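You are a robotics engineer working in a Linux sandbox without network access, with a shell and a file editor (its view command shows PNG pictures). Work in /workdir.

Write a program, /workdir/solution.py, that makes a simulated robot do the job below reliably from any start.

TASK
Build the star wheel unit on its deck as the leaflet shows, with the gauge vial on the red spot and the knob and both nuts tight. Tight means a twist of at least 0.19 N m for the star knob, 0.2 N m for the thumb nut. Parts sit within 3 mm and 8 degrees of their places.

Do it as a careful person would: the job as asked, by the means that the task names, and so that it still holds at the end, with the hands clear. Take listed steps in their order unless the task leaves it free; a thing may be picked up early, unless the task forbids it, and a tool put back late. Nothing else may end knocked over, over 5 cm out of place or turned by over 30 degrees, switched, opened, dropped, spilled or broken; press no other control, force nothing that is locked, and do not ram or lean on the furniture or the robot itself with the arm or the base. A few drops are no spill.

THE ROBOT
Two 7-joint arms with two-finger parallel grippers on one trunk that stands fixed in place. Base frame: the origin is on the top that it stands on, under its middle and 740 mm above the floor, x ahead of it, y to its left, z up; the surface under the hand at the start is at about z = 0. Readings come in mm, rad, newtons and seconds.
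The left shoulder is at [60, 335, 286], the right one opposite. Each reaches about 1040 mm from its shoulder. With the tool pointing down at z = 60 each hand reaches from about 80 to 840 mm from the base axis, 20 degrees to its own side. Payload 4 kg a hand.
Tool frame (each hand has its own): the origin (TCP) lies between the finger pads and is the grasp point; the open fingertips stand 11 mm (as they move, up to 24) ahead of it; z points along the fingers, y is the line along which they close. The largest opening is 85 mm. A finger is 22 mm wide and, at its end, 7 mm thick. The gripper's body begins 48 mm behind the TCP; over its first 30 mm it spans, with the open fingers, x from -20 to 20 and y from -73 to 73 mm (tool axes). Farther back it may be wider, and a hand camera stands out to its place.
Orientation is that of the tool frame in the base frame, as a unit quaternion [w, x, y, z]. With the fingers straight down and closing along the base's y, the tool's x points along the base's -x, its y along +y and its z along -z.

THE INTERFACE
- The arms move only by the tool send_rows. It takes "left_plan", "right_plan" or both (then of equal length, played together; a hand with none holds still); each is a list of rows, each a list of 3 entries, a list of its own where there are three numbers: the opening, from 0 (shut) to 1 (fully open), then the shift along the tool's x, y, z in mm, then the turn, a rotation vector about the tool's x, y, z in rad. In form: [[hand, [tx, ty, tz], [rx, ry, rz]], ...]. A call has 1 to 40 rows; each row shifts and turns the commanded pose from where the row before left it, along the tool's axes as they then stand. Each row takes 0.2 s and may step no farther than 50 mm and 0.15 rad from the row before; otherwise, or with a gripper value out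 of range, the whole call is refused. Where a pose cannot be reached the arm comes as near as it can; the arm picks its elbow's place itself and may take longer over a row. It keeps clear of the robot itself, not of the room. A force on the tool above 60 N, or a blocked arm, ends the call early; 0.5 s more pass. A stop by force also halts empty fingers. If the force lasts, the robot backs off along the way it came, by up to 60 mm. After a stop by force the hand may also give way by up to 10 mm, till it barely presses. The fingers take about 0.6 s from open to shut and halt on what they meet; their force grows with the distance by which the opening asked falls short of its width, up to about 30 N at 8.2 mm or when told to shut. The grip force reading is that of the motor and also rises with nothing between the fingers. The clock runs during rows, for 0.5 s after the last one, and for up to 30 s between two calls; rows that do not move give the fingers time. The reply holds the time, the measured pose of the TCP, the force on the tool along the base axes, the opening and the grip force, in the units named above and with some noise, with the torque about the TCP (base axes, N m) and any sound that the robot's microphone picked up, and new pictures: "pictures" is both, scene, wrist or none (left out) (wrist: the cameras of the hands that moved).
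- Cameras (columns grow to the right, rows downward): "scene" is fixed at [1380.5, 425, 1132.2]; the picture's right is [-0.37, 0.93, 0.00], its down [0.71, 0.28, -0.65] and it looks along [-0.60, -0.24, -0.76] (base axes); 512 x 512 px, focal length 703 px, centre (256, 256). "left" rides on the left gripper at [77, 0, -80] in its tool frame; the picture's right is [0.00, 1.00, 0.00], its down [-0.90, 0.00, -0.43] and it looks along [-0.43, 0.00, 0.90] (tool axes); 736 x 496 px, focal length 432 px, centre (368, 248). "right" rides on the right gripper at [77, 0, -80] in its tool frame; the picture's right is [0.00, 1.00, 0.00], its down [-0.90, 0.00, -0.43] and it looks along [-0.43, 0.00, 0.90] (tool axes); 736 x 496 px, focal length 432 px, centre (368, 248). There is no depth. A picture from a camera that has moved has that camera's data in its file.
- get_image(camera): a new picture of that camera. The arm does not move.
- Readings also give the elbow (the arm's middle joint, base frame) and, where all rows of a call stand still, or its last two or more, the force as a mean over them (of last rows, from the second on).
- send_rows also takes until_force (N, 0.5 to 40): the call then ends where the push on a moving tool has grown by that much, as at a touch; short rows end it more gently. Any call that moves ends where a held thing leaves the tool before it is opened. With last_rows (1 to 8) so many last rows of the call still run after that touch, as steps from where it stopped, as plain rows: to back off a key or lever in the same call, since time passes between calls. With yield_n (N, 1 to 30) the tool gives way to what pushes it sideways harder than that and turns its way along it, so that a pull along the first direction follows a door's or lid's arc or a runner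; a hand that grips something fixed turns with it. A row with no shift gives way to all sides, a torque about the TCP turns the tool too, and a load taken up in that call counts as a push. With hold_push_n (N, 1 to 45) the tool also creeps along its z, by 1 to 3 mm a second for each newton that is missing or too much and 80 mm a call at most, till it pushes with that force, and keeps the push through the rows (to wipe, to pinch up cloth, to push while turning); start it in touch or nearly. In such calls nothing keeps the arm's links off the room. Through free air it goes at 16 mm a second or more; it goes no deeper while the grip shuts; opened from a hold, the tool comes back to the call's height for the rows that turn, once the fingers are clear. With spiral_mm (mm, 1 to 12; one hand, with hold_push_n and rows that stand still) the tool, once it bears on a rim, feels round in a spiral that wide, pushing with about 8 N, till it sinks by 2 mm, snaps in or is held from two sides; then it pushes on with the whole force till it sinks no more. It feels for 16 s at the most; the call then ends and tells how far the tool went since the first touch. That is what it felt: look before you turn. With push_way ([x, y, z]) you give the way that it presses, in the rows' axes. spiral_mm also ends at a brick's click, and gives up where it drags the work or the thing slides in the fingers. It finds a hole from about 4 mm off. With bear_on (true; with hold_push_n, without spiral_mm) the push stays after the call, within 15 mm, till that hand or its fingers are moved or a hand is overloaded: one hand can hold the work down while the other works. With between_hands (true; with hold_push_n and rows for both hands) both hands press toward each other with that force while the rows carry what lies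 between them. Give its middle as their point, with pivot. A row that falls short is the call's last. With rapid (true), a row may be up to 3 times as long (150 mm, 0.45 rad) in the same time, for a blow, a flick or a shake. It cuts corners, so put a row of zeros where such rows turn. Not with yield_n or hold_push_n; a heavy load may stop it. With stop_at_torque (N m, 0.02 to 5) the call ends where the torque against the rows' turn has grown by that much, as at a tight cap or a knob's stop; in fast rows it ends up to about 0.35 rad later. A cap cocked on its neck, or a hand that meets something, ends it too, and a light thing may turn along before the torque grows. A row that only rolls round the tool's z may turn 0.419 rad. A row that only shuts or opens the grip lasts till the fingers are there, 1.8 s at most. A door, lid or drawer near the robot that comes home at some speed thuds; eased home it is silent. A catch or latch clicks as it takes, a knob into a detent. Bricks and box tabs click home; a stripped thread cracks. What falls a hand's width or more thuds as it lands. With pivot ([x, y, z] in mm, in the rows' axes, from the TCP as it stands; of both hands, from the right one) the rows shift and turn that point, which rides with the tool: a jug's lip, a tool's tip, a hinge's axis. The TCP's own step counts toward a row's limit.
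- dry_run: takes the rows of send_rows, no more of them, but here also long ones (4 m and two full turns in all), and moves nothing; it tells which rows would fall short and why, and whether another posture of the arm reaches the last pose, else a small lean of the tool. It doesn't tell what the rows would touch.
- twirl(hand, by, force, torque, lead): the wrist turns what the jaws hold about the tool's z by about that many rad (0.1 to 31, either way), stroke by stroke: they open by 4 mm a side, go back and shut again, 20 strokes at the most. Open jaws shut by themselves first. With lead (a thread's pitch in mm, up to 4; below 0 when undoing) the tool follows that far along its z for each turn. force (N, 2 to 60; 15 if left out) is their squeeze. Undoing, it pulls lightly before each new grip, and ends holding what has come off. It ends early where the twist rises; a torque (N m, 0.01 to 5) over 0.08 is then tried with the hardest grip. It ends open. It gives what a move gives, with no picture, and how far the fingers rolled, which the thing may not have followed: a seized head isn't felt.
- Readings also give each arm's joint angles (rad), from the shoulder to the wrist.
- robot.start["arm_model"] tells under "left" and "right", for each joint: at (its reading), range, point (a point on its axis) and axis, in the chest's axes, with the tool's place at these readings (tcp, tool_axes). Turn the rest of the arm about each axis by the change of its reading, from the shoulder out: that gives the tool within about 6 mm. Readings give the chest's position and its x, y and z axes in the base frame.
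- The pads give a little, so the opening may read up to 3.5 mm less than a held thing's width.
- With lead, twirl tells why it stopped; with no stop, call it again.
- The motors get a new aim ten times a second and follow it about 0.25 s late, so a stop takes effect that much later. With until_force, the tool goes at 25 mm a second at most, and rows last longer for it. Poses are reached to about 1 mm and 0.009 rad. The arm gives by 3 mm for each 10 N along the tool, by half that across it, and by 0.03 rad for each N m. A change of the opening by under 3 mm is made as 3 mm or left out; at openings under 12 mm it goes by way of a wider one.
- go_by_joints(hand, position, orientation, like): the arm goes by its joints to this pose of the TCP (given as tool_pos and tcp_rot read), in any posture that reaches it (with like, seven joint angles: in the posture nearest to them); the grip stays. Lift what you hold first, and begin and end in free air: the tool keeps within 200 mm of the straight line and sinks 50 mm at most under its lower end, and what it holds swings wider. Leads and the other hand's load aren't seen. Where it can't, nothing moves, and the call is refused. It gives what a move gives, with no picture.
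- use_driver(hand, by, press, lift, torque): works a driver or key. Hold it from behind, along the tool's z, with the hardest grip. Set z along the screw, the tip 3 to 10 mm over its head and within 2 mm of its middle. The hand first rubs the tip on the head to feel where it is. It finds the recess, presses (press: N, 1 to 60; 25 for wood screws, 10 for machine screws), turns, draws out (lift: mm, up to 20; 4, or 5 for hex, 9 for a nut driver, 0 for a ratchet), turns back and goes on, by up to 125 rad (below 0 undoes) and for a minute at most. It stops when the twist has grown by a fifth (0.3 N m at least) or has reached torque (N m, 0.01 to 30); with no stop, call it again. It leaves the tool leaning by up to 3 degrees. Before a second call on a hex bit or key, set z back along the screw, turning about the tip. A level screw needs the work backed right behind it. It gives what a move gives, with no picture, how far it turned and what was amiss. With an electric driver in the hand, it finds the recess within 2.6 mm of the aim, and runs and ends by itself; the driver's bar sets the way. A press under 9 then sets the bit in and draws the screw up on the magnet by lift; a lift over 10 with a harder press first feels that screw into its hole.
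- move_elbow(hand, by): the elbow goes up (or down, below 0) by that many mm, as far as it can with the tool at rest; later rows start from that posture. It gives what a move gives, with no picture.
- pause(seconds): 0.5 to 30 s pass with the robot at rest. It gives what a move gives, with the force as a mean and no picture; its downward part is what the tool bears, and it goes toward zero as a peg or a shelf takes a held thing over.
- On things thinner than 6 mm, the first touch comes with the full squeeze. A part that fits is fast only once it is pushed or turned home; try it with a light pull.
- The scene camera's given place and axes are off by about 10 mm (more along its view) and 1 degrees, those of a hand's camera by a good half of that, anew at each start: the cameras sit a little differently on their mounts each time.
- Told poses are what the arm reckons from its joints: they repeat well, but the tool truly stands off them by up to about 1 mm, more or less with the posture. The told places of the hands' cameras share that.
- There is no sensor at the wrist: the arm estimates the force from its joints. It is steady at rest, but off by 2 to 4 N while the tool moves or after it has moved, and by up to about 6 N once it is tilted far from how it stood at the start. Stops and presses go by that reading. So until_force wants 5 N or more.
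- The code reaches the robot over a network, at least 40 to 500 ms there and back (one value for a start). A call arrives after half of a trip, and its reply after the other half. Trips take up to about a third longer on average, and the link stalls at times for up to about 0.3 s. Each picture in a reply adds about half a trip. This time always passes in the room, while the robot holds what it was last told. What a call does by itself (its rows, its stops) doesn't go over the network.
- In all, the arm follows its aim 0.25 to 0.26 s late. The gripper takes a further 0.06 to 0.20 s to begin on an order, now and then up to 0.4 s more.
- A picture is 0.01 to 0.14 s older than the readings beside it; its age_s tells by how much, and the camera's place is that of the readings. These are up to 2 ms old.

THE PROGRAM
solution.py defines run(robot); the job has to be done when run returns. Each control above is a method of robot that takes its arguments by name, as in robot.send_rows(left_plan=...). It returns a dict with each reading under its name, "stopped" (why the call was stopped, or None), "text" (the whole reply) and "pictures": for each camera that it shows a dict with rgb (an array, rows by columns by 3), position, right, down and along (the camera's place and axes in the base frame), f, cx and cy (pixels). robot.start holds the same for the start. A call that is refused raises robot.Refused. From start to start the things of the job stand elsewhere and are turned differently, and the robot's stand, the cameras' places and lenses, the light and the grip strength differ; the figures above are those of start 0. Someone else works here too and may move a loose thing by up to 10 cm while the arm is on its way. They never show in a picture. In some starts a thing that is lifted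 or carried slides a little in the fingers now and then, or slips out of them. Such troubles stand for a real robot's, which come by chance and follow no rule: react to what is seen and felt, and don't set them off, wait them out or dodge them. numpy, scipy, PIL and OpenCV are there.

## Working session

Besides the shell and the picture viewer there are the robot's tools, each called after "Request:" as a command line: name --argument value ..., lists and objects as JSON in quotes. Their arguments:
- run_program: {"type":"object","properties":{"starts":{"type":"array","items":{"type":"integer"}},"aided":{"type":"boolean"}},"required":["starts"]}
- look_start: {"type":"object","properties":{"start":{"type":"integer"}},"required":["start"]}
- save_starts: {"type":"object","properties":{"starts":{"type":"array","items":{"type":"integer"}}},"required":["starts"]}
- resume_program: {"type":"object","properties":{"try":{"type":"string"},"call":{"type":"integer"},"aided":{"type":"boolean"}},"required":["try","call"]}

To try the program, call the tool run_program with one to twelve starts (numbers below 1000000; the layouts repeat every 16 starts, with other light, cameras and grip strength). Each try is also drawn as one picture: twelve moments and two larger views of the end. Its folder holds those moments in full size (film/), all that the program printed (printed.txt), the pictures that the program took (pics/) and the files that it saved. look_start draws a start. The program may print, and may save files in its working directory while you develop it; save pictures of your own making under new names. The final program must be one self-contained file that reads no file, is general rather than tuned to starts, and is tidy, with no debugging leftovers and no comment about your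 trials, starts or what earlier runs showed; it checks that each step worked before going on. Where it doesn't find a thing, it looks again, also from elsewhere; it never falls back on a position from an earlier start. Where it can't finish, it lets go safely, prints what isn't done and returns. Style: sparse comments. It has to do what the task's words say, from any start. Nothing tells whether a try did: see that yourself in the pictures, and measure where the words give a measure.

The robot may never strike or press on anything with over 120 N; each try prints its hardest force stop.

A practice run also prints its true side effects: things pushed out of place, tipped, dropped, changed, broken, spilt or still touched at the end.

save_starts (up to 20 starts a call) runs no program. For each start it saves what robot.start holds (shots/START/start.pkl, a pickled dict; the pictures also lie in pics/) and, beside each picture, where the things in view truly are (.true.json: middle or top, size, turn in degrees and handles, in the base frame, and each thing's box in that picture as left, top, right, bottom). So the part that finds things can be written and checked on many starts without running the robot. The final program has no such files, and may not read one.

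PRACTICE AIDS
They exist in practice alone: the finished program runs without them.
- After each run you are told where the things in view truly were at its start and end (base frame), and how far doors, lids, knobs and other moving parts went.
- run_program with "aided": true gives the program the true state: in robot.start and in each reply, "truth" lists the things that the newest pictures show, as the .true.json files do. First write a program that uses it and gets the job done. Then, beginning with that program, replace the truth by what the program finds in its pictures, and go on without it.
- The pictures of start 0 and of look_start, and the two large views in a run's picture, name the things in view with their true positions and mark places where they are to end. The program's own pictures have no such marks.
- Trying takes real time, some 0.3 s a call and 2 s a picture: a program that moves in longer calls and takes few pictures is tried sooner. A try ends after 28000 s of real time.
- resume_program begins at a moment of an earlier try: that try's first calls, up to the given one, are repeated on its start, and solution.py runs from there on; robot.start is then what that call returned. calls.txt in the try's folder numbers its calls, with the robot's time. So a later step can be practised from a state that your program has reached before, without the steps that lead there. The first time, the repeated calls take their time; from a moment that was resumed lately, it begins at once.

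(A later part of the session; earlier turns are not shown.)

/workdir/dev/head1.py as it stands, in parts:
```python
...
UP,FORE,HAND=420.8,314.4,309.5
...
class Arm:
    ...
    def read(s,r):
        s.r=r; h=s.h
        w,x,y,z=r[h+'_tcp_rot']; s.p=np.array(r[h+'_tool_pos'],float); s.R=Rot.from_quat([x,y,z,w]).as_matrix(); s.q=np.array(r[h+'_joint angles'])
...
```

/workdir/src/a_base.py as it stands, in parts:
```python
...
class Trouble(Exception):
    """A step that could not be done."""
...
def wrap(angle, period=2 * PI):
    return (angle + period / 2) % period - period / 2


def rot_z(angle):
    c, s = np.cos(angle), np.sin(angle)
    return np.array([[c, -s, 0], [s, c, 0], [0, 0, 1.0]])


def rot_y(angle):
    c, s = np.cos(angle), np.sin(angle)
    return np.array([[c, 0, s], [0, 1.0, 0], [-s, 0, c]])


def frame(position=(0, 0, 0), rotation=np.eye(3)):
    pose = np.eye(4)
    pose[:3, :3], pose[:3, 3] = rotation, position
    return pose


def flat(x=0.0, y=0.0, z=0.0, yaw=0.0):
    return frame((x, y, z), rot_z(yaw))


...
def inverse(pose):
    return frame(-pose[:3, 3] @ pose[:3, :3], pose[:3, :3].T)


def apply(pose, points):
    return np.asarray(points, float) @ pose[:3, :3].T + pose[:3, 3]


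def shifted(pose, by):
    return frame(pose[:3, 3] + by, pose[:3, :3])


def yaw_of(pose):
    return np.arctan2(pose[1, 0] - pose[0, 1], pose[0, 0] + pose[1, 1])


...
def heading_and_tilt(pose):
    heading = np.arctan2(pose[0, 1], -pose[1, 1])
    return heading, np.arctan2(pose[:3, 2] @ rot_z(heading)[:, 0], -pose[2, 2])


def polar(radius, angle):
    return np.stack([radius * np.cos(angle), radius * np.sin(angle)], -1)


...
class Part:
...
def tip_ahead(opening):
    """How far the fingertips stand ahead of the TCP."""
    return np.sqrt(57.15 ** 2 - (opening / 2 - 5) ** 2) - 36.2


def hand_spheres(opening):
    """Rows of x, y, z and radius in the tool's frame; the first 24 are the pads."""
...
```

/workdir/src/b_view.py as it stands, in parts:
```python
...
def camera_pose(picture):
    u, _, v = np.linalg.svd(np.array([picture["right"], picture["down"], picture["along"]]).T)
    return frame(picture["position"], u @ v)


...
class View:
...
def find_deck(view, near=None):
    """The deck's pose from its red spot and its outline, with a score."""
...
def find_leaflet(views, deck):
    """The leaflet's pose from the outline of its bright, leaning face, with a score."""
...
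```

```bash
cd /workdir/src; cat > d_arm.py <<'EOF'

# ---------------------------------------------------------------- the arms

UPPER_ARM, FOREARM, WRIST_TO_TCP = 420.8, 314.4, 309.5
FULL_OPENING = 85.0


def between(start, goal, step, turn=0.13):
    """Poses along the straight way from start (left out) to goal."""
    spin = Rotation.from_matrix(start[:3, :3].T @ goal[:3, :3]).as_rotvec()
    way = goal[:3, 3] - start[:3, 3]
    count = int(max(1, np.ceil(np.linalg.norm(way) / step), np.ceil(np.linalg.norm(spin) / turn)))
    return [frame(start[:3, 3] + way * k, start[:3, :3] @ Rotation.from_rotvec(spin * k).as_matrix())
            for k in np.arange(1, count + 1) / count]


class Arm:
    def __init__(self, robot, side):
        self.robot, self.side = robot, side
        self.sign = 1 if side == "left" else -1
        self.shoulder = np.array(robot.start["chest position"]) + (*robot.start["arm_model"][side]["point"][0][:2], 0)
        self.grip = FULL_OPENING
        self.take(robot.start)
        self.goal = self.pose
        self.mount = inverse(self.pose) @ camera_pose(robot.start["pictures"][side])
        self.fix = np.eye(4)
        self.deck = None

    def take(self, reply):
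        self.reply = reply
        w, x, y, z = reply[self.side + "_tcp_rot"]
        self.pose = frame(reply[self.side + "_tool_pos"], Rotation.from_quat([x, y, z, w]).as_matrix())
        self.opening = reply[self.side + "_opening"]
        self.force = np.array(reply.get(self.side + "_mean force", reply[self.side + "_ft_force"]))
        self.joints = np.array(reply[self.side + "_joint angles"])
        return reply

    def bearing(self, point):
        return np.arctan2(*(point[:2] - self.shoulder[:2])[::-1])

    def posture(self, pose):
        """Joint angles with the elbow on top, how well they keep off their limits, the elbow and the wrist."""
        wrist = pose[:3, 3] - WRIST_TO_TCP * pose[:3, 2]
        way = wrist - self.shoulder
        length, bearing = np.linalg.norm(way), self.bearing(wrist)
        bend = np.arccos(np.clip((length ** 2 - UPPER_ARM ** 2 - FOREARM ** 2) / (2 * UPPER_ARM * FOREARM), -1, 1))
        lean = np.arccos(way[2] / length) - np.arctan2(FOREARM * np.sin(bend), UPPER_ARM + FOREARM * np.cos(bend))
        rest = (rot_z(bearing) @ rot_y(lean + bend)).T @ pose[:3, :3] @ rot_z(PI)
        swing, nod = np.arctan2(rest[1, 2], rest[0, 2]), np.arccos(np.clip(rest[2, 2], -1, 1))
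        roll = np.arctan2(rest[2, 1], -rest[2, 0])
        joints = np.array([-bearing * self.sign, lean, 0, bend, swing * self.sign, nod, roll * self.sign])
        slack = min(lean - 0.02, (724 - length) / 100, 2.44 - bend, 2.0 - abs(swing), nod - 0.18, 1.95 - nod,
                    2.6 - abs(roll), 2.2 - abs(bearing))
        return joints, slack, self.shoulder + rot_z(bearing) @ rot_y(lean) @ UP * UPPER_ARM, wrist

    def link_spheres(self, elbow, wrist):
        along = np.linspace(0, 1, 7)[:, None]
        centres = np.vstack([wrist + along[1:] * (elbow - wrist), elbow + along[1:-2] * (self.shoulder - elbow)])
        return np.c_[centres, np.full(len(centres), 52.0)]

    def follow(self, poses, **options):
        """Sends the poses as rows, and tells whether they all ran."""
        for first in range(0, len(poses), 40):
            rows = []
            for pose in poses[first:first + 40]:
                step = inverse(self.goal) @ pose
                rows.append([float(np.clip(self.grip / FULL_OPENING, 0, 1)), step[:3, 3].tolist(),
                             Rotation.from_matrix(step[:3, :3]).as_rotvec().tolist()])
                self.goal = pose
            reply = self.take(self.robot.send_rows(**{self.side + "_plan": rows}, **options))
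            if reply["stopped"] or np.linalg.norm(self.pose[:3, 3] - self.goal[:3, 3]) > 4:
                self.goal = self.pose
                return False
        return True

    def move(self, goal, step=25, **options):
        return self.follow(between(self.goal, goal, step), **options)

    def settle(self, goal, step=25):
        """Moves to goal and takes out what the arm falls short by."""
        arrived = self.move(goal, step)
        for _ in range(3):
            miss = inverse(self.pose) @ goal
            if np.linalg.norm(miss[:3, 3]) < 0.45 and Rotation.from_matrix(miss[:3, :3]).magnitude() < 0.006:
                break
            self.goal = self.pose
            arrived = self.move(goal)
        return arrived

    def set_grip(self, opening):
        self.grip = opening
        self.follow([self.goal])

    def rest(self, seconds=0.5):
        self.take(self.robot.pause(seconds=seconds))

    def look(self):
        picture = self.robot.get_image(camera=self.side)["pictures"][self.side]
        return View(picture, self.fix, self.mount, self.opening)


class Room:
    """What is known to stand around, and ways through it."""

    def __init__(self, arms):
        self.arms = arms
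        self.deck = self.leaflet = None
        self.parts = []

    def cylinders(self, leave_out, wary):
        rows = [(0, 0, 75, 0, 900), (-60, 0, 90, 0, 900)] + [(*arm.shoulder[:2], 52, 0, 340) for arm in self.arms]
        if self.deck is not None:
            shaft = self.deck[:2, 3]
            rows += [(*shaft, 11, 0, DECK_TOP + 66), (*shaft, 5, 0, DECK_TOP + SHAFT_TOP)]
            rows += [(*apply(self.deck, (*stud, 0))[:2], 5, 0, DECK_TOP + STUD_TOP) for stud in STUDS]
        for part in self.parts:
            if part not in leave_out:
                rows += list(part.cylinders())
                if wary and part.kind is VIAL and not part.fitted:
                    rows.append((*part.pose[:2, 3], 115, 0, VIAL.height))
        return np.array(rows, float)

    def wall(self):
        """The wall's least distance behind the leaflet's foot: all that stands on the bench is before it."""
        to_leaflet = inverse(self.leaflet)
        return max([LEAFLET_DEPTH + 30] + [115 - apply(to_leaflet, arm.shoulder)[0] for arm in self.arms])

    def gaps(self, spheres, arm, leave_out=(), wary=False):
        """For each sphere, the distance to the nearest thing above the bench."""
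        centres, radii = spheres[:, :3], spheres[:, 3]
        posts = self.cylinders(leave_out, wary)
        out = np.hypot(centres[:, :1] - posts[:, 0], centres[:, 1:2] - posts[:, 1]) - posts[:, 2]
        over = np.maximum(centres[:, 2:] - posts[:, 4], posts[:, 3] - centres[:, 2:])
        gaps = [(np.hypot(np.maximum(out, 0), np.maximum(over, 0)) + np.minimum(np.maximum(out, over), 0)).min(1)]
        if self.deck is not None:
            x, y, z = apply(inverse(self.deck), centres).T
            out = [np.maximum(DECK_BOX[0] - x, x - DECK_BOX[1]), np.abs(y) - DECK_BOX[3], z]
            gaps.append(np.linalg.norm(np.maximum(out, 0), axis=0))
        if self.leaflet is not None:
            x, y, z = apply(inverse(self.leaflet), centres).T
            face = (x * LEAFLET_TOP + z * LEAFLET_RUN) / np.hypot(LEAFLET_TOP, LEAFLET_RUN)
            out = [np.maximum(face, z - LEAFLET_TOP), np.abs(y) - LEAFLET_HALF]
            gaps += [np.linalg.norm(np.maximum(out, 0), axis=0) - 6, x + self.wall()]
        for other in self.arms:
            if other is not arm:
                hand = hand_spheres(FULL_OPENING)[::3]
                body = np.vstack([np.c_[apply(other.pose, hand[:, :3]), hand[:, 3] + 25],
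                                  other.link_spheres(*other.posture(other.pose)[2:])])
                gaps.append((np.linalg.norm(centres[:, None] - body[:, :3], axis=2) - body[:, 3] - 20).min(1))
        return np.min(gaps, 0) - radii

    def clearance(self, arm, poses, shape, leave_out=(), wary=False, floor=False):
        """The least gap round the arm and its shape at these poses; far below 0 where one is out of reach."""
        spheres = []
        for pose in poses:
            _, slack, elbow, wrist = arm.posture(pose)
            if slack < 0:
                return -1000.0
            spheres += [np.c_[apply(pose, shape[:, :3]), shape[:, 3]], arm.link_spheres(elbow, wrist)]
        spheres = np.vstack(spheres)
        gap = self.gaps(spheres, arm, leave_out, wary).min()
        return min(gap, (spheres[:, 2] - spheres[:, 3]).min() - 30) if floor else gap

    def route(self, arm, start, goal, shape, leave_out=()):
        """Legs of a clear way from start to goal: up, round the shoulder, and down. None if there is none."""
        def cylindrical(pose):
            heading, tilt = heading_and_tilt(pose)
            bearing = arm.bearing(pose[:3, 3])
            return np.array([bearing, np.hypot(*(pose[:2, 3] - arm.shoulder[:2])), pose[2, 3], wrap(heading - bearing), tilt])

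        def cartesian(bearing, radius, z, turn, tilt):
            return frame((*(arm.shoulder[:2] + polar(radius, bearing)), z), aim(bearing + turn, tilt))

        def swing(a, b, bow):
            one, two = cylindrical(a), cylindrical(b)
            spans = np.abs(two - one) * (max(one[1], two[1]), 1, 1, 200, 200)
            count = int(np.hypot(np.linalg.norm(spans), 2 * bow) / 28) + 1
            return [cartesian(*(one + k * (two - one) + (0, bow * np.sin(PI * k), 0, 0, 0)))
                    for k in np.arange(1, count) / count] + [b]

        ends = min(self.clearance(arm, [pose], shape, leave_out, floor=True) for pose in (start, goal))
        needed = np.clip(ends - 1, 2, 14)
        for wary in (True, False):
            for bow in (0, -70, 70, -150):
                for height in (0, *range(60, 200, 15), *range(200, 460, 40)):
                    if 0 < height <= min(start[2, 3], goal[2, 3]):
                        continue
                    a, b = (shifted(pose, UP * max(0, height - pose[2, 3])) for pose in (start, goal))
                    across = swing(a, b, bow)
                    legs = [between(start, a, 30), across, between(b, goal, 25)]
                    if (self.clearance(arm, across, shape, leave_out, wary, floor=True) >= needed
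                            and self.clearance(arm, legs[0][1:] + legs[2][:-1] + [a], shape, leave_out) >= min(needed, 4)):
                        return legs
        return None

    def viewpoint(self, arm, target, distance, turns=(0, 0.5, -0.5, 1, -1, 1.6, -1.6), tilts=(0.45, 0.25, 0.65, 0, 0.85, -0.2)):
        """A clear pose of the tool from which its camera looks at target; None if there is none."""
        shape = hand_spheres(FULL_OPENING)
        for tilt in tilts:
            for turn in turns:
                axes = frame(rotation=aim(arm.bearing(target) + turn, tilt))
                camera = axes @ arm.mount
                pose = shifted(axes, target - distance * camera[:3, 2] - camera[:3, 3])
                if self.clearance(arm, [pose], shape, floor=True) > 20:
                    return pose
        return None


# ---------------------------------------------------------------- grasps

TILTS = (0, 0.26, -0.26, 0.5, -0.5, 0.7, 0.85, 0.97, 1.08)


def grasp_pose(kind, point, heading, tilt):
    """The tool's pose for holding a part whose grip point stands at point."""
    axes = aim(heading, tilt)
    side = 1 if tilt >= 0 else -1
    corner = axes @ (-11 * side, 0, tip_ahead(kind.width))
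    inward = rot_z(heading)[:, 0] * side * 11 * max(0, 1 - abs(tilt) / 0.6)
    return frame(point + UP * kind.grip_z - inward - corner, axes)


def load_spheres(kind, held):
    """Points over the underside and round the top of a part in the hand, as spheres."""
    points = []
    for x, y, radius, bottom, top in kind.solids:
        for r in np.arange(radius, 0, -14):
            rim = arc(r, count=max(4, int(r / 2.5)), centre=(x, y))[:, :2]
            points += [np.c_[rim, np.full(len(rim), z)] for z in ((bottom, top) if r == radius else (bottom,))]
    points = apply(held, np.vstack(points))
    return np.c_[points, np.zeros(len(points))]


@dataclass
class Seat:
    """Where a part belongs, in the deck's frame, and the height from which it is lowered there."""
    kind: Kind
    pose: np.ndarray
    entry: float


def seats_in_order():
    def on_shaft(kind, z):
        return [Seat(kind, flat(z=z), SHAFT_TOP)]

    def on_studs(kind, z):
        return [Seat(kind, flat(*stud, z), STUD_TOP) for stud in STUDS]

    return [on_shaft(COLLAR, 0), on_shaft(WHITE, 10), on_shaft(SPACER, 32), on_shaft(BLUE, 46), on_studs(SLEEVE, 0),
            [Seat(GUIDE, flat(z=22), STUD_TOP)], on_studs(NUT, 34), [Seat(VIAL, flat(*SPOT), 56)],
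            on_shaft(DISC, 68), on_shaft(KNOB, 78)]


@dataclass
class Plan:
    arm: Arm
    part: Part
    heading: float
    tilt: float
    target: np.ndarray      # the part's pose when it is let go
    cost: float


class Planner:
    """Chooses the hand and the grasp that take a part to a place."""

    def __init__(self, room):
        self.room = room

    @staticmethod
    def hover(kind, grasp):
        return shifted(grasp, UP * (kind.height - kind.grip_z + 22))

    @staticmethod
    def lift(kind):
        return 45.0 if kind is not VIAL else 35.0

    def strain(self, arm, poses, openings, leave_out, least, ample):
        """How unwelcome these poses are, by their gaps and joint limits; infinite if they won't do."""
        slack = min(arm.posture(pose)[1] for pose in poses)
        if slack < 0:
            return np.inf
        shape = np.vstack([hand_spheres(opening) for opening in openings])
        low = apply(poses[0], shape[:, :3])[:, 2] - shape[:, 3]
        if low[shape[:, 3] > 8].min() < 10:
            return np.inf
        gap = self.room.clearance(arm, poses, shape, leave_out)
        if gap < least:
            return np.inf
        return 2 * max(0, 1 - gap / ample) + 3 * max(0, 0.25 - slack) + 0.1 * arm.posture(poses[0])[0][6] ** 2

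    def pick_strain(self, arm, part, heading, tilt):
        kind = part.kind
        grasp = grasp_pose(kind, part.grip_point, heading, tilt)
        poses = [grasp, self.hover(kind, grasp), shifted(grasp, UP * self.lift(kind))]
        return self.strain(arm, poses, [kind.width + 16], [part], 1.0, 14) + 1.6 * abs(tilt)

    def place_strain(self, arm, part, grasp, target, rise, ample):
        """As pick_strain, for letting go at target; the pads may come close to what the part rests on."""
        kind = part.kind
        release = target @ inverse(part.pose) @ grasp
        poses = [shifted(release, UP * z) for z in (3, 3 + rise / 2, rise + 12)]
        if kind.pitch:
            poses += [poses[0] @ flat(yaw=turn) for turn in (-0.8, 0.8)]
        return self.strain(arm, poses, [kind.width + 7], [part], 1.0, ample)

    def grasps(self, arm, part, tilts):
        bearing = arm.bearing(part.grip_point)
        if part.kind is GUIDE:
            headings = yaw_of(part.pose) + np.array([0.5, -0.5]) * PI
        elif part.kind is KNOB:
            headings = yaw_of(part.pose) + (np.arange(14) + 0.0) * PI / 7
        else:
            headings = bearing + np.arange(-9, 10) * PI / 12
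        found = [(self.pick_strain(arm, part, heading, tilt), heading, tilt) for tilt in tilts for heading in headings]
        return sorted(item for item in found if np.isfinite(item[0]))

    def direct(self, part, seat, arms=None):
        """The best plan that takes the part straight to its seat, or None."""
        kind, best = part.kind, None
        turns = {GUIDE: 1, WHITE: 4, BLUE: 4}.get(kind)
        tilts = (0,) if kind.pitch else TILTS[:3] if kind is GUIDE else TILTS
        for arm in arms or self.room.arms:
            home, known = arm.deck @ seat.pose, {}
            for strain, heading, tilt in self.grasps(arm, part, tilts):
                if best and strain >= best.cost:
                    break
                grasp = grasp_pose(kind, part.grip_point, heading, tilt)
                turned = heading - yaw_of(part.pose)
                for k in range(turns or 24):
                    target = home @ flat(yaw=k * 2 * PI / turns if turns else k * PI / 12 - turned)
                    key = (k, tilt, heading if turns else 0)
                    if key not in known:
                        known[key] = self.place_strain(arm, part, grasp, target, seat.entry - seat.pose[2, 3], 5)
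                    cost = strain + known[key]
                    if cost < (best.cost if best else np.inf):
                        best = Plan(arm, part, heading, tilt, target, cost)
        return best

EOF
cat > ../dev/t_plan.py <<'EOF'
import pickle,time,json
exec(''.join(open(f'/workdir/src/{f}.py').read() for f in('a_base','b_view','d_arm')))
np.set_printoptions(precision=2,suppress=True,linewidth=170)
KN={k.name:k for k in STOCK}
def from_truth(t):
    k=KN[t['name']]; x,y,_=t['centre']; yaw=np.radians(t['yaw'])
    if k is GUIDE: return Part(k,flat(x,y,0,yaw-PI/2)@flat(-82.5))
    return Part(k,flat(x,y,0,yaw))
if __name__=='__main__':
  for s in range(16):
    class Rb: start=pickle.load(open(f'/workdir/shots/{s}/start.pkl','rb'))
    v=View(Rb.start['pictures']['scene'])
    T={}
    for c in('scene','left','right'):
        for t in json.load(open(f'/workdir/shots/{s}/pics/000_{c}.true.json'))['things']: T[t['name'],tuple(t['centre'])]=t
    arms=[Arm(Rb,'left'),Arm(Rb,'right')]; room=Room(arms)
    room.deck,_=find_deck(v); room.leaflet,_=find_leaflet([v],room.deck)
    for t in T.values():
        if t['name']=='leaflet': room.leaflet=flat(*t['centre'][:2],0,np.radians(t['yaw']-90))@flat(96)
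    room.parts=[from_truth(t) for t in T.values() if t['name'] in KN]
    for a in arms: a.deck=room.deck; a.pose=frame((540,330*a.sign,450),aim(0,.3))
    pl=Planner(room); out=[]; t0=time.time()
    for group in seats_in_order():
        for seat in group:
            c=[p for p in room.parts if p.kind is seat.kind and not p.fitted]
            P=[p for p in(pl.direct(p,seat) for p in c) if p]
            if not P: out.append(f'{seat.kind.name[:5]}:NONE'); p=c[0] if c else None
            else:
                b=min(P,key=lambda p:p.cost); p=b.part; out.append(f'{seat.kind.name.split()[-1][:3]}:{b.arm.side[0]}{b.tilt:.1f}/{b.cost:.1f}')
            if p: p.pose=room.deck@seat.pose; p.fitted=True
    print(s,' '.join(out),round(time.time()-t0))
EOF
python3 ../dev/t_plan.py
```

```text
0 col:l-0.5/0.9 whe:l0.7/1.6 spa:r0.0/0.1 whe:r0.5/1.0 sle:l0.0/0.1 sle:l0.3/0.6 gui:l0.0/0.2 nut:l0.0/0.0 nut:l0.0/0.1 via:r0.7/1.5 dis:r0.0/0.1 kno:r0.0/0.1 3
1 col:l-0.5/0.9 whe:l0.3/0.5 spa:r0.0/0.0 whe:r0.5/1.1 sle:l0.0/0.0 sle:l0.0/0.5 gui:l0.0/0.3 nut:l0.0/0.0 nut:l0.0/0.2 via:l0.0/0.0 dis:l0.0/0.0 kno:l0.0/0.0 3
2 col:l-0.5/1.0 whe:l0.5/1.5 spa:l0.0/1.5 whe:r0.7/1.6 sle:r0.0/0.2 steel:NONE gui:l-0.3/1.1 nut:l0.0/0.0 nut:l0.0/0.1 via:l0.3/0.4 dis:l0.0/0.0 kno:r0.0/0.0 2
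3 col:l-0.5/0.9 whe:l0.0/0.0 spa:r0.0/0.0 whe:l0.5/1.1 sle:l0.0/0.1 sle:r0.0/0.1 gui:l-0.3/1.1 nut:r0.0/0.2 nut:l0.0/0.7 via:r0.0/0.0 dis:l0.0/0.1 kno:r0.0/0.1 3
4 col:r-0.5/1.0 whe:l0.0/0.1 spa:l0.0/0.0 whe:r0.5/1.1 sle:l0.0/0.0 sle:l-0.3/1.6 gui:l0.0/0.3 nut:r0.0/0.1 nut:l0.0/0.3 via:r0.5/1.1 dis:r0.0/0.0 kno:r0.0/0.0 3
5 col:l-0.5/0.9 whe:l0.3/0.4 spa:l0.0/0.0 whe:r0.5/1.0 sle:l0.0/0.1 sle:r0.3/0.5 gui:l0.0/0.2 nut:l0.0/0.1 thumb:NONE via:l0.5/1.0 dis:l0.3/0.4 kno:l0.0/0.0 3
6 col:l-0.5/0.9 whe:l0.3/0.4 spa:r0.0/0.1 whe:r0.5/1.0 sle:l0.0/0.1 sle:l-0.3/0.5 gui:l0.0/0.1 nut:l0.0/0.0 nut:l0.0/0.2 via:r0.8/1.9 dis:l0.0/0.1 kno:l0.0/0.0 3
7 col:l-0.5/0.9 whe:l0.3/1.0 spa:r0.0/0.2 whe:r0.7/1.6 sle:l0.0/0.0 sle:l0.0/0.5 gui:l0.0/0.2 nut:r0.0/0.0 nut:l0.0/0.1 via:r0.3/0.4 dis:r0.0/0.0 kno:r0.0/0.0 3
8 col:l-0.5/1.1 whe:r-0.3/0.5 spa:r-0.3/0.4 whe:l0.0/0.2 sle:l0.0/0.2 sle:r-0.3/0.4 gui:l0.0/1.1 nut:l0.0/0.0 nut:r0.0/0.1 via:l0.0/0.0 dis:l0.0/0.0 kno:r0.0/0.0 3
9 col:r-0.5/0.9 whe:l0.0/0.0 spa:l0.0/0.0 whe:r0.5/1.1 sle:l0.0/0.1 sle:l0.0/0.2 gui:l0.0/0.2 nut:l0.0/0.0 nut:l0.0/0.0 via:r1.0/2.5 dis:r0.0/0.1 kno:r0.0/0.0 3
10 col:r-0.5/0.9 whe:l0.0/0.0 spa:r0.0/0.1 whe:r0.5/1.2 sle:l0.0/0.0 steel:NONE gui:l0.0/0.5 nut:l0.0/0.0 nut:l0.0/0.0 via:l0.3/0.4 dis:r0.0/0.1 kno:r0.0/1.1 2
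11 col:l-0.5/0.9 whe:l0.5/1.1 spa:l0.0/0.0 whe:r0.5/1.0 sle:l0.0/0.5 steel:NONE gui:l0.0/0.3 nut:r0.0/0.0 nut:l0.0/0.1 via:l0.7/1.6 dis:l0.0/0.2 kno:r0.0/0.0 2
12 col:r-0.5/0.9 whe:l0.8/2.5 spa:l0.0/0.1 whe:r0.5/1.0 sle:l0.0/0.0 sle:r0.3/0.5 gui:l0.0/0.7 nut:l0.0/0.0 nut:l0.0/0.1 via:r0.7/1.5 dis:r-0.3/0.5 kno:l0.0/0.0 3
13 col:r-0.5/0.9 whe:l0.0/0.4 spa:l0.0/0.1 whe:l0.5/1.0 sle:l0.0/0.1 sle:l0.0/0.2 gui:l0.0/0.2 nut:r0.0/0.0 nut:l0.0/0.7 via:r0.7/1.5 dis:r0.0/0.1 kno:r0.0/0.1 3
14 col:r-0.5/0.9 whe:l0.3/0.4 spa:r0.0/0.0 whe:l0.8/2.0 sle:l0.0/0.1 sle:l0.3/1.7 gui:l0.0/0.2 nut:r0.0/0.1 thumb:NONE via:r0.7/1.5 dis:r0.0/0.0 kno:r0.0/0.1 3
15 col:l-0.5/0.8 whe:r0.0/0.0 spa:l0.0/0.0 whe:l0.0/0.1 sle:l0.0/0.1 sle:l-0.3/0.4 gui:r0.0/0.1 nut:l0.0/0.0 nut:r0.0/0.0 via:l0.0/0.0 dis:l0.0/0.2 star :NONE 3
```

```bash
cd /workdir/src; sed -i 's/\[part\], 1.0, 14) + 1.6 \* abs(tilt)/[part], 1.0, 14) + max(1.6 * tilt, -3.5 * tilt)/' d_arm.py
cat > e_job.py <<'EOF'

# ---------------------------------------------------------------- the job

CALIBRATION_VIEWS = ((0, 0.45, 330), (-0.8, 0.6, 270), (-1.5, 0, 245), (0, -0.15, 240), (1.5, 0, 245), (0.8, 0.6, 270))
SURVEY = ((130, 330), (-130, 330), (20, 40), (130, -280), (-90, -280))


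class Job:
    def __init__(self, robot):
        self.robot = robot
        self.arms = [Arm(robot, "left"), Arm(robot, "right")]
        self.room = Room(self.arms)
        self.planner = Planner(self.room)
        self.active = None

    # ------------------------------------------------ getting about

    def travel(self, arm, goal, load=None, leave_out=()):
        shape = hand_spheres(arm.opening) if load is None else np.vstack([hand_spheres(arm.opening), load])
        for _ in range(3):
            legs = self.room.route(arm, arm.goal, goal, shape, leave_out)
            if legs is None:
                raise Trouble("no clear way for the %s hand" % arm.side)
            poses = []
            for leg in legs:
                if not np.allclose(leg[-1], poses[-1] if poses else arm.goal):
                    poses += leg + leg[-1:]
            if arm.follow(poses or [goal]):
                return
        raise Trouble("the %s hand was stopped on its way" % arm.side)

    @staticmethod
    def parking(arm):
        return frame(arm.shoulder + (470, 0, 165), aim(0, 0.3))

    def use(self, arm):
        """Parks the other hand."""
        if self.active not in (None, arm):
            self.travel(self.active, self.parking(self.active))
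        self.active = arm

    def unfold(self):
        for arm in self.arms:
            high = shifted(arm.goal, UP * max(0, 350 - arm.goal[2, 3]))
            arm.move(high)
            turn = wrap(heading_and_tilt(high)[0] - arm.bearing(high[:3, 3]))
            arm.follow([high @ flat(yaw=turn * k) for k in np.linspace(0.1, 1, 10)])
            arm.move(self.parking(arm), 40)

    def look_at(self, target, distance, arms=None, **choice):
        for arm in arms or sorted(self.arms, key=lambda arm: np.linalg.norm(target - arm.shoulder) - 120 * (arm is self.active)):
            self.use(arm)
            pose = self.room.viewpoint(arm, target, distance, **choice)
            if pose is not None:
                try:
                    self.travel(arm, pose)
                except Trouble:
                    continue
                return arm.look()
        return None

    # ------------------------------------------------ finding the way round the bench

    def find_bench(self):
        views = [View(self.robot.start["pictures"]["scene"])]
        self.unfold()
        views += [arm.look() for arm in self.arms]
        views.append(View(self.robot.get_image(camera="scene")["pictures"]["scene"]))
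        deck, score = max((find_deck(view) for view in views), key=lambda found: found[1])
        for arm in self.arms:
            if score < 0.55:
                arm.move(frame(arm.shoulder + (380, -180 * arm.sign, 70), aim(-0.4 * arm.sign, 0.4)), 40)
                views.append(arm.look())
                deck, score = find_deck(views[-1])
                arm.move(self.parking(arm), 40)
        if score < 0.55:
            raise Trouble("the deck was not found")
        self.room.deck = deck
        self.room.leaflet, score = find_leaflet(views, deck)
        if score < 0.4:
            raise Trouble("the leaflet was not found")

    def calibrate(self, arm):
        views, sightings = [], []
        for lift in (0, 50):
            for turn, tilt, distance in CALIBRATION_VIEWS:
                target = apply(self.room.deck, (25, 0, 0))
                view = self.look_at(target, distance + lift, [arm], turns=(turn, 0.7 * turn), tilts=(tilt, tilt + 0.2, tilt - 0.2))
                if view is not None:
                    views.append(view)
                    deck, score = find_deck(view, self.room.deck)
                    if score > 0.35:
                        sightings.append((view, deck))
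                        if arm is self.arms[0] and len(sightings) == 1:
                            self.room.deck = deck
            if len(sightings) >= 4:
                fix, deck, agreement = calibrate(views, sightings)
                if agreement > 0.55:
                    arm.fix, arm.deck = fix, deck
                    self.room.deck = deck
                    return
        raise Trouble("the %s camera could not be set against the deck" % arm.side)

EOF
cat > ../dev/x_collect.py <<'EOF'

import pickle, json
np.set_printoptions(precision=2,suppress=True,linewidth=170)
KN={k.name:k for k in STOCK}
def from_truth(t):
    k=KN[t['name']]; x,y,_=t['centre']; yaw=np.radians(t['yaw'])
    if k is GUIDE: return Part(k,flat(x,y,0,yaw+PI/2)@flat(-82.5))
    return Part(k,flat(x,y,0,yaw))
def run(robot):
    shots=[]; truth={}; tag=['start']
    def look(arm):
        r=robot.get_image(camera=arm.side); p=r['pictures'][arm.side]
        for t in r['truth']: truth[t['name'],tuple(t['centre'])]=t
        shots.append(dict(tag=tag[0],side=arm.side,pic=p,opening=arm.opening,joints=arm.joints,truth=r['truth']))
        return View(p,arm.fix,arm.mount,arm.opening)
    Arm.look=look
    job=Job(robot)
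    try:
        job.find_bench(); tag[0]='calib'
        for arm in job.arms:
            job.calibrate(arm); print(arm.side,arm.fix[:3,3],Rotation.from_matrix(arm.fix[:3,:3]).as_rotvec()*1000,arm.deck[:3,3],np.degrees(yaw_of(arm.deck)))
        tag[0]='survey'; views=[]
        for xy in SURVEY:
            v=job.look_at(apply(job.room.deck,(*xy,-DECK_TOP)),450)
            if v is None: print('no view',xy)
            else: views.append(v)
        job.room.leaflet,sc=find_leaflet(views,job.room.deck); print('leaflet',apply(job.room.leaflet,(-96,0,0)),sc)
        job.room.parts=[from_truth(t) for t in truth.values() if t['name'] in KN]
        todo=[]
        for group in seats_in_order():
            for p in [p for p in job.room.parts if p.kind is group[0].kind]:
                P=[q for q in (job.planner.direct(p,s) for s in group) if q]
                if P: todo.append(min(P,key=lambda q:q.cost))
                else: print('no plan',p.kind.name)
        for plan in sorted(todo,key=lambda q:q.arm.side):
            k=plan.part.kind; tag[0]='hover '+k.name
            job.use(plan.arm); plan.arm.grip=k.width+16
            job.travel(plan.arm,Planner.hover(k,grasp_pose(k,plan.part.grip_point,plan.heading,plan.tilt)))
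            plan.arm.look(); shots[-1]['part']=plan.part.pose; shots[-1]['tilt']=plan.tilt
    finally:
        pickle.dump(dict(shots=shots,truth=list(truth.values()),arms={a.side:dict(fix=a.fix,mount=a.mount,deck=a.deck) for a in job.arms},leaflet=job.room.leaflet,start=robot.start),open('data.pkl','wb'))
EOF
cat > ../dev/build.sh <<'EOF'
#!/bin/bash
cd /workdir; cat src/[a-z]_*.py "$@" > solution.py
EOF
chmod +x ../dev/build.sh; ../dev/build.sh dev/x_collect.py
```

```text
(no output)
```

Request:
run_program --starts '[0,8]' --aided true

```text
start 0: the program crashed; ended at 48 s after 22 calls; force stops 0; side effects: none; picture: runs/008_start0/film.png
truly, at the start (base frame, mm): bronze collar middle [422.0, 167.0, 5.0], turned 73.0 degrees; white star wheel middle [902.0, 132.0, 11.0], turned -136.0 degrees; black spacer middle [487.0, -104.0, 7.0], turned -53.0 degrees; blue star wheel middle [816.0, -66.0, 11.0], turned 97.0 degrees; curved guide middle [248.0, -192.0, 6.0], turned 30.0 degrees; red gauge vial middle [927.0, -84.0, 39.0], turned 123.0 degrees; clamp disc middle [185.0, 112.0, 5.0], turned 0.0 degrees; steel sleeve middle [617.0, -121.0, 11.0], turned 154.0 degrees; steel sleeve middle [299.0, 40.0, 11.0], turned 170.0 degrees; star knob middle [185.0, 9.0, 14.0], turned 163.0 degrees; thumb nut middle [487.0, 146.0, 13.0], turned 126.0 degrees; thumb nut middle [343.0, 91.0, 13.0], turned -3.0 degrees; leaflet middle [614.0, -256.0, 133.0], turned 179.0 degrees
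truly, at the end (base frame, mm): bronze collar middle [422.0, 167.0, 5.0], turned 73.0 degrees; white star wheel middle [902.0, 132.0, 11.0], turned -136.0 degrees; black spacer middle [487.0, -104.0, 7.0], turned -53.0 degrees; blue star wheel middle [816.0, -66.0, 11.0], turned 97.0 degrees; curved guide middle [248.0, -192.0, 6.0], turned 30.0 degrees; red gauge vial middle [927.0, -84.0, 39.0], turned 123.0 degrees; clamp disc middle [185.0, 112.0, 5.0], turned 0.0 degrees; steel sleeve middle [617.0, -121.0, 11.0], turned 154.0 degrees; steel sleeve middle [299.0, 40.0, 11.0], turned 170.0 degrees; star knob middle [185.0, 9.0, 14.0], turned 163.0 degrees; thumb nut middle [487.0, 146.0, 13.0], turned 126.0 degrees; thumb nut middle [343.0, 91.0, 13.0], turned -3.0 degrees; leaflet middle [614.0, -256.0, 133.0], turned 179.0 degrees
left [ 1.79 -0.34  8.32] [3.29 5.65 2.12] [599.54  -1.64  11.94] 89.61647985775824
Traceback (most recent call last):
  File "solution.py", line 940, in run
    job.calibrate(arm); print(arm.side,arm.fix[:3,3],Rotation.from_matrix(arm.fix[:3,:3]).as_rotvec()*1000,arm.deck[:3,3],np.degrees(yaw_of(arm.deck)))
    ~~~~~~~~~~~~~^^^^^
  File "solution.py", line 918, in calibrate
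    raise Trouble("the %s camera could not be set against the deck" % arm.side)
<run_path>.Trouble: the right camera could not be set against the deck

start 8: the program crashed; ended at 121 s after 61 calls; force stops 0; side effects: none; picture: runs/008_start8/film.png
truly, at the start (base frame, mm): bronze collar middle [489.0, -21.0, 5.0], turned 163.0 degrees; white star wheel middle [215.0, 317.0, 11.0], turned 121.0 degrees; black spacer middle [370.0, -334.0, 7.0], turned -146.0 degrees; blue star wheel middle [412.0, 277.0, 11.0], turned 93.0 degrees; curved guide middle [236.0, -259.0, 6.0], turned 88.0 degrees; red gauge vial middle [404.0, 466.0, 39.0], turned 75.0 degrees; clamp disc middle [446.0, -138.0, 5.0], turned 4.0 degrees; steel sleeve middle [224.0, -120.0, 11.0], turned -179.0 degrees; steel sleeve middle [307.0, -139.0, 11.0], turned 16.0 degrees; star knob middle [450.0, -270.0, 14.0], turned -117.0 degrees; thumb nut middle [366.0, -188.0, 13.0], turned 116.0 degrees; thumb nut middle [572.0, -282.0, 13.0], turned -104.0 degrees; leaflet middle [639.0, 50.0, 133.0], turned -90.0 degrees
truly, at the end (base frame, mm): bronze collar middle [489.0, -21.0, 5.0], turned 163.0 degrees; black spacer middle [370.0, -334.0, 7.0], turned -146.0 degrees; blue star wheel middle [412.0, 277.0, 11.0], turned 93.0 degrees; curved guide middle [236.0, -259.0, 6.0], turned 88.0 degrees; red gauge vial middle [404.0, 466.0, 39.0], turned 75.0 degrees; clamp disc middle [446.0, -138.0, 5.0], turned 4.0 degrees; steel sleeve middle [224.0, -120.0, 11.0], turned -179.0 degrees; steel sleeve middle [307.0, -139.0, 11.0], turned 16.0 degrees; star knob middle [450.0, -270.0, 14.0], turned -117.0 degrees; thumb nut middle [366.0, -188.0, 13.0], turned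 116.0 degrees; thumb nut middle [572.0, -282.0, 13.0], turned -104.0 degrees; leaflet middle [639.0, 50.0, 133.0], turned -90.0 degrees
left [ 1.32 -0.53 -6.99] [ 4.3  -4.32  2.89] [349.36  49.04  11.79] 179.7785710432891
right [ 0.82 -0.94 -0.2 ] [-5.55 13.52 16.14] [349.97  50.05  11.9 ] 179.12069968467088
leaflet [641.94  45.57  -0.1 ] 0.46153843
Traceback (most recent call last):
  File "solution.py", line 957, in run
    job.travel(plan.arm,Planner.hover(k,grasp_pose(k,plan.part.grip_point,plan.heading,plan.tilt)))
    ~~~~~~~~~~^^^^^^^^^^^^^^^^^^^^^^^^^^^^^^^^^^^^^^^^^^^^^^^^^^^^^^^^^^^^^^^^^^^^^^^^^^^^^^^^^^^^^
  File "solution.py", line 839, in travel
    raise Trouble("no clear way for the %s hand" % arm.side)
<run_path>.Trouble: no clear way for the left hand
```

```bash
cd /workdir/dev; cat > lib.py <<'EOF'
import pickle,time,json,glob,sys
exec(''.join(open(f).read() for f in sorted(glob.glob('/workdir/src/[a-z]_*.py'))))
np.set_printoptions(precision=2,suppress=True,linewidth=170)
KN={k.name:k for k in STOCK}
def from_truth(t):
    k=KN[t['name']]; x,y,_=t['centre']; yaw=np.radians(t['yaw'])
    if k is GUIDE: return Part(k,flat(x,y,0,yaw+PI/2)@flat(-82.5))
    return Part(k,flat(x,y,0,yaw))
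def load(d):
    D=pickle.load(open(d+'/data.pkl','rb'))
    for s in D['shots']:
        a=D['arms'][s['side']]; s['view']=View(s['pic'],a['fix'],a['mount'],s['opening'])
    return D
def save(im,name='/tmp/m.png'): cv2.imwrite(name,np.clip(im,0,255).astype(np.uint8)[...,::-1])
def grid(T,n):
    T=list(T); T+=[np.zeros_like(T[0])]*(-len(T)%n)
    return np.vstack([np.hstack(T[i:i+n]) for i in range(0,len(T),n)])
EOF
cat > t1.py <<'EOF'
from lib import *
D=load('../runs/008_start0')
class Rb: start=D['start']
job=Job(Rb); room=job.room; room.deck=D['arms']['left']['deck']; room.leaflet=D['leaflet']; print(room.leaflet[:3,3],room.wall())
for a in job.arms: a.pose=a.goal=job.parking(a)
a=job.arms[1]
for turn,tilt,dist in CALIBRATION_VIEWS:
    p=room.viewpoint(a,apply(room.deck,(25,0,0)),dist,(turn,),(tilt,)); print(turn,tilt,None if p is None else p[:3,3])
print(a.posture(a.pose),room.clearance(a,[a.pose],hand_spheres(85),floor=True))
D=load('../runs/008_start8'); print([s['tag'] for s in D['shots']])
for s in D['shots']: print(s['side'],s['joints'],s['view'].tool[:3,3])
EOF
python3 t1.py
```

```text
[ 641.84 -155.72    0.  ] 298.2471836039382
0 0.45 None
-0.8 0.6 None
-1.5 0 None
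0 -0.15 None
1.5 0 None
0.8 0.6 None
(array([ 0.  ,  0.16,  0.  ,  1.27, -0.  ,  1.42,  0.  ]), np.float64(0.14090959446312903), array([ 127.32, -329.8 ,  701.26]), array([ 438.44, -329.8 ,  746.58])) 32.35469626158442
['start', 'start', 'calib', 'calib', 'calib', 'calib', 'calib', 'calib', 'calib', 'calib', 'calib', 'calib', 'calib', 'calib', 'calib', 'calib', 'survey', 'survey', 'survey', 'survey', 'survey', 'hover bronze collar', 'hover blue star wheel', 'hover steel sleeve', 'hover steel sleeve', 'hover curved guide', 'hover thumb nut']
left [ 0.96  0.33  1.43  1.29 -0.45  1.5   0.38] [529.79 328.25 450.49]
right [ 0.67  0.19  0.87  1.29 -0.2   1.43  0.17] [ 529.74 -329.77  450.52]
left [ 1.83  0.3   1.3   1.99 -0.45  0.87  0.48] [345.23  37.43 239.32]
left [ 0.67  0.29  0.62  2.33 -1.07  0.91  2.39] [324.71 109.84 169.3 ]
left [ 1.33  0.42  0.6   1.96 -0.3   0.86  1.74] [303.32  29.06 153.09]
left [ 1.51  0.54  0.99  1.96 -0.58  0.91  0.59] [336.1   34.2  149.71]
left [ 1.6   0.75  1.39  1.96 -0.81  1.17 -0.58] [347.27  66.62 153.06]
left [ 2.23  0.65  1.58  2.22 -0.63  0.69 -0.29] [296.02  48.54 178.37]
right [ 1.32  0.09  0.4   2.14 -0.1   0.47  0.11] [302.92  18.74 235.52]
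right [ 1.84  0.43  0.79  2.    0.05  0.6  -1.  ] [295.79  44.08 177.5 ]
right [-0.3   0.64 -1.06  2.11  0.    0.42  1.16] [335.05 -10.65 168.7 ]
right [ 0.34  0.05 -0.64  2.    0.06  0.65 -0.05] [302.27  18.82 286.19]
right [ 1.06  0.29 -0.23  1.89  0.56  0.87 -1.46] [298.19  44.63 227.13]
right [ 0.91  0.43 -0.21  1.69  0.33  0.98 -1.37] [335.36  48.52 203.64]
right [ 0.27  0.59 -0.93  1.68  0.37  0.98  0.74] [318.8   59.34 203.94]
right [-0.45  0.61 -1.26  2.04  0.09  0.58  1.03] [337.31 -18.03 217.9 ]
right [-0.19  0.32 -0.69  1.61  0.17  1.48 -0.2 ] [ 383.59 -221.1   296.07]
right [-0.86  0.17 -0.65  1.69 -0.36  1.23  1.45] [ 458.77 -315.72  344.19]
right [-0.26  0.28 -0.97  1.64 -0.2   1.19  1.28] [340.66 -25.53 343.8 ]
left [ 0.86  0.44  1.29  1.65 -0.34  1.55  0.46] [402.89 332.15 297.18]
left [ 1.58  0.76  2.04  1.81 -0.45  1.3  -0.51] [424.17 295.22 345.23]
left [ 1.25  1.09  0.71  1.2  -0.16  1.18  1.27] [487.04 -23.19  53.71]
left [ 0.75  0.65  0.87  2.16 -0.81  0.69  1.1 ] [410.95 275.82  62.4 ]
left [ 1.67  0.79  0.73  1.74 -0.66  0.88  0.57] [ 223.53 -120.33   64.24]
left [ 1.51  0.89  0.75  1.54 -0.68  0.99  0.53] [ 305.78 -139.35   64.46]
left [ 1.6   1.02  0.64  1.2  -0.59  1.11  0.67] [ 217.58 -258.45   51.96]
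left [ 1.38  1.    0.75  1.23 -0.68  1.16  0.43] [ 365.53 -188.72   68.22]
```

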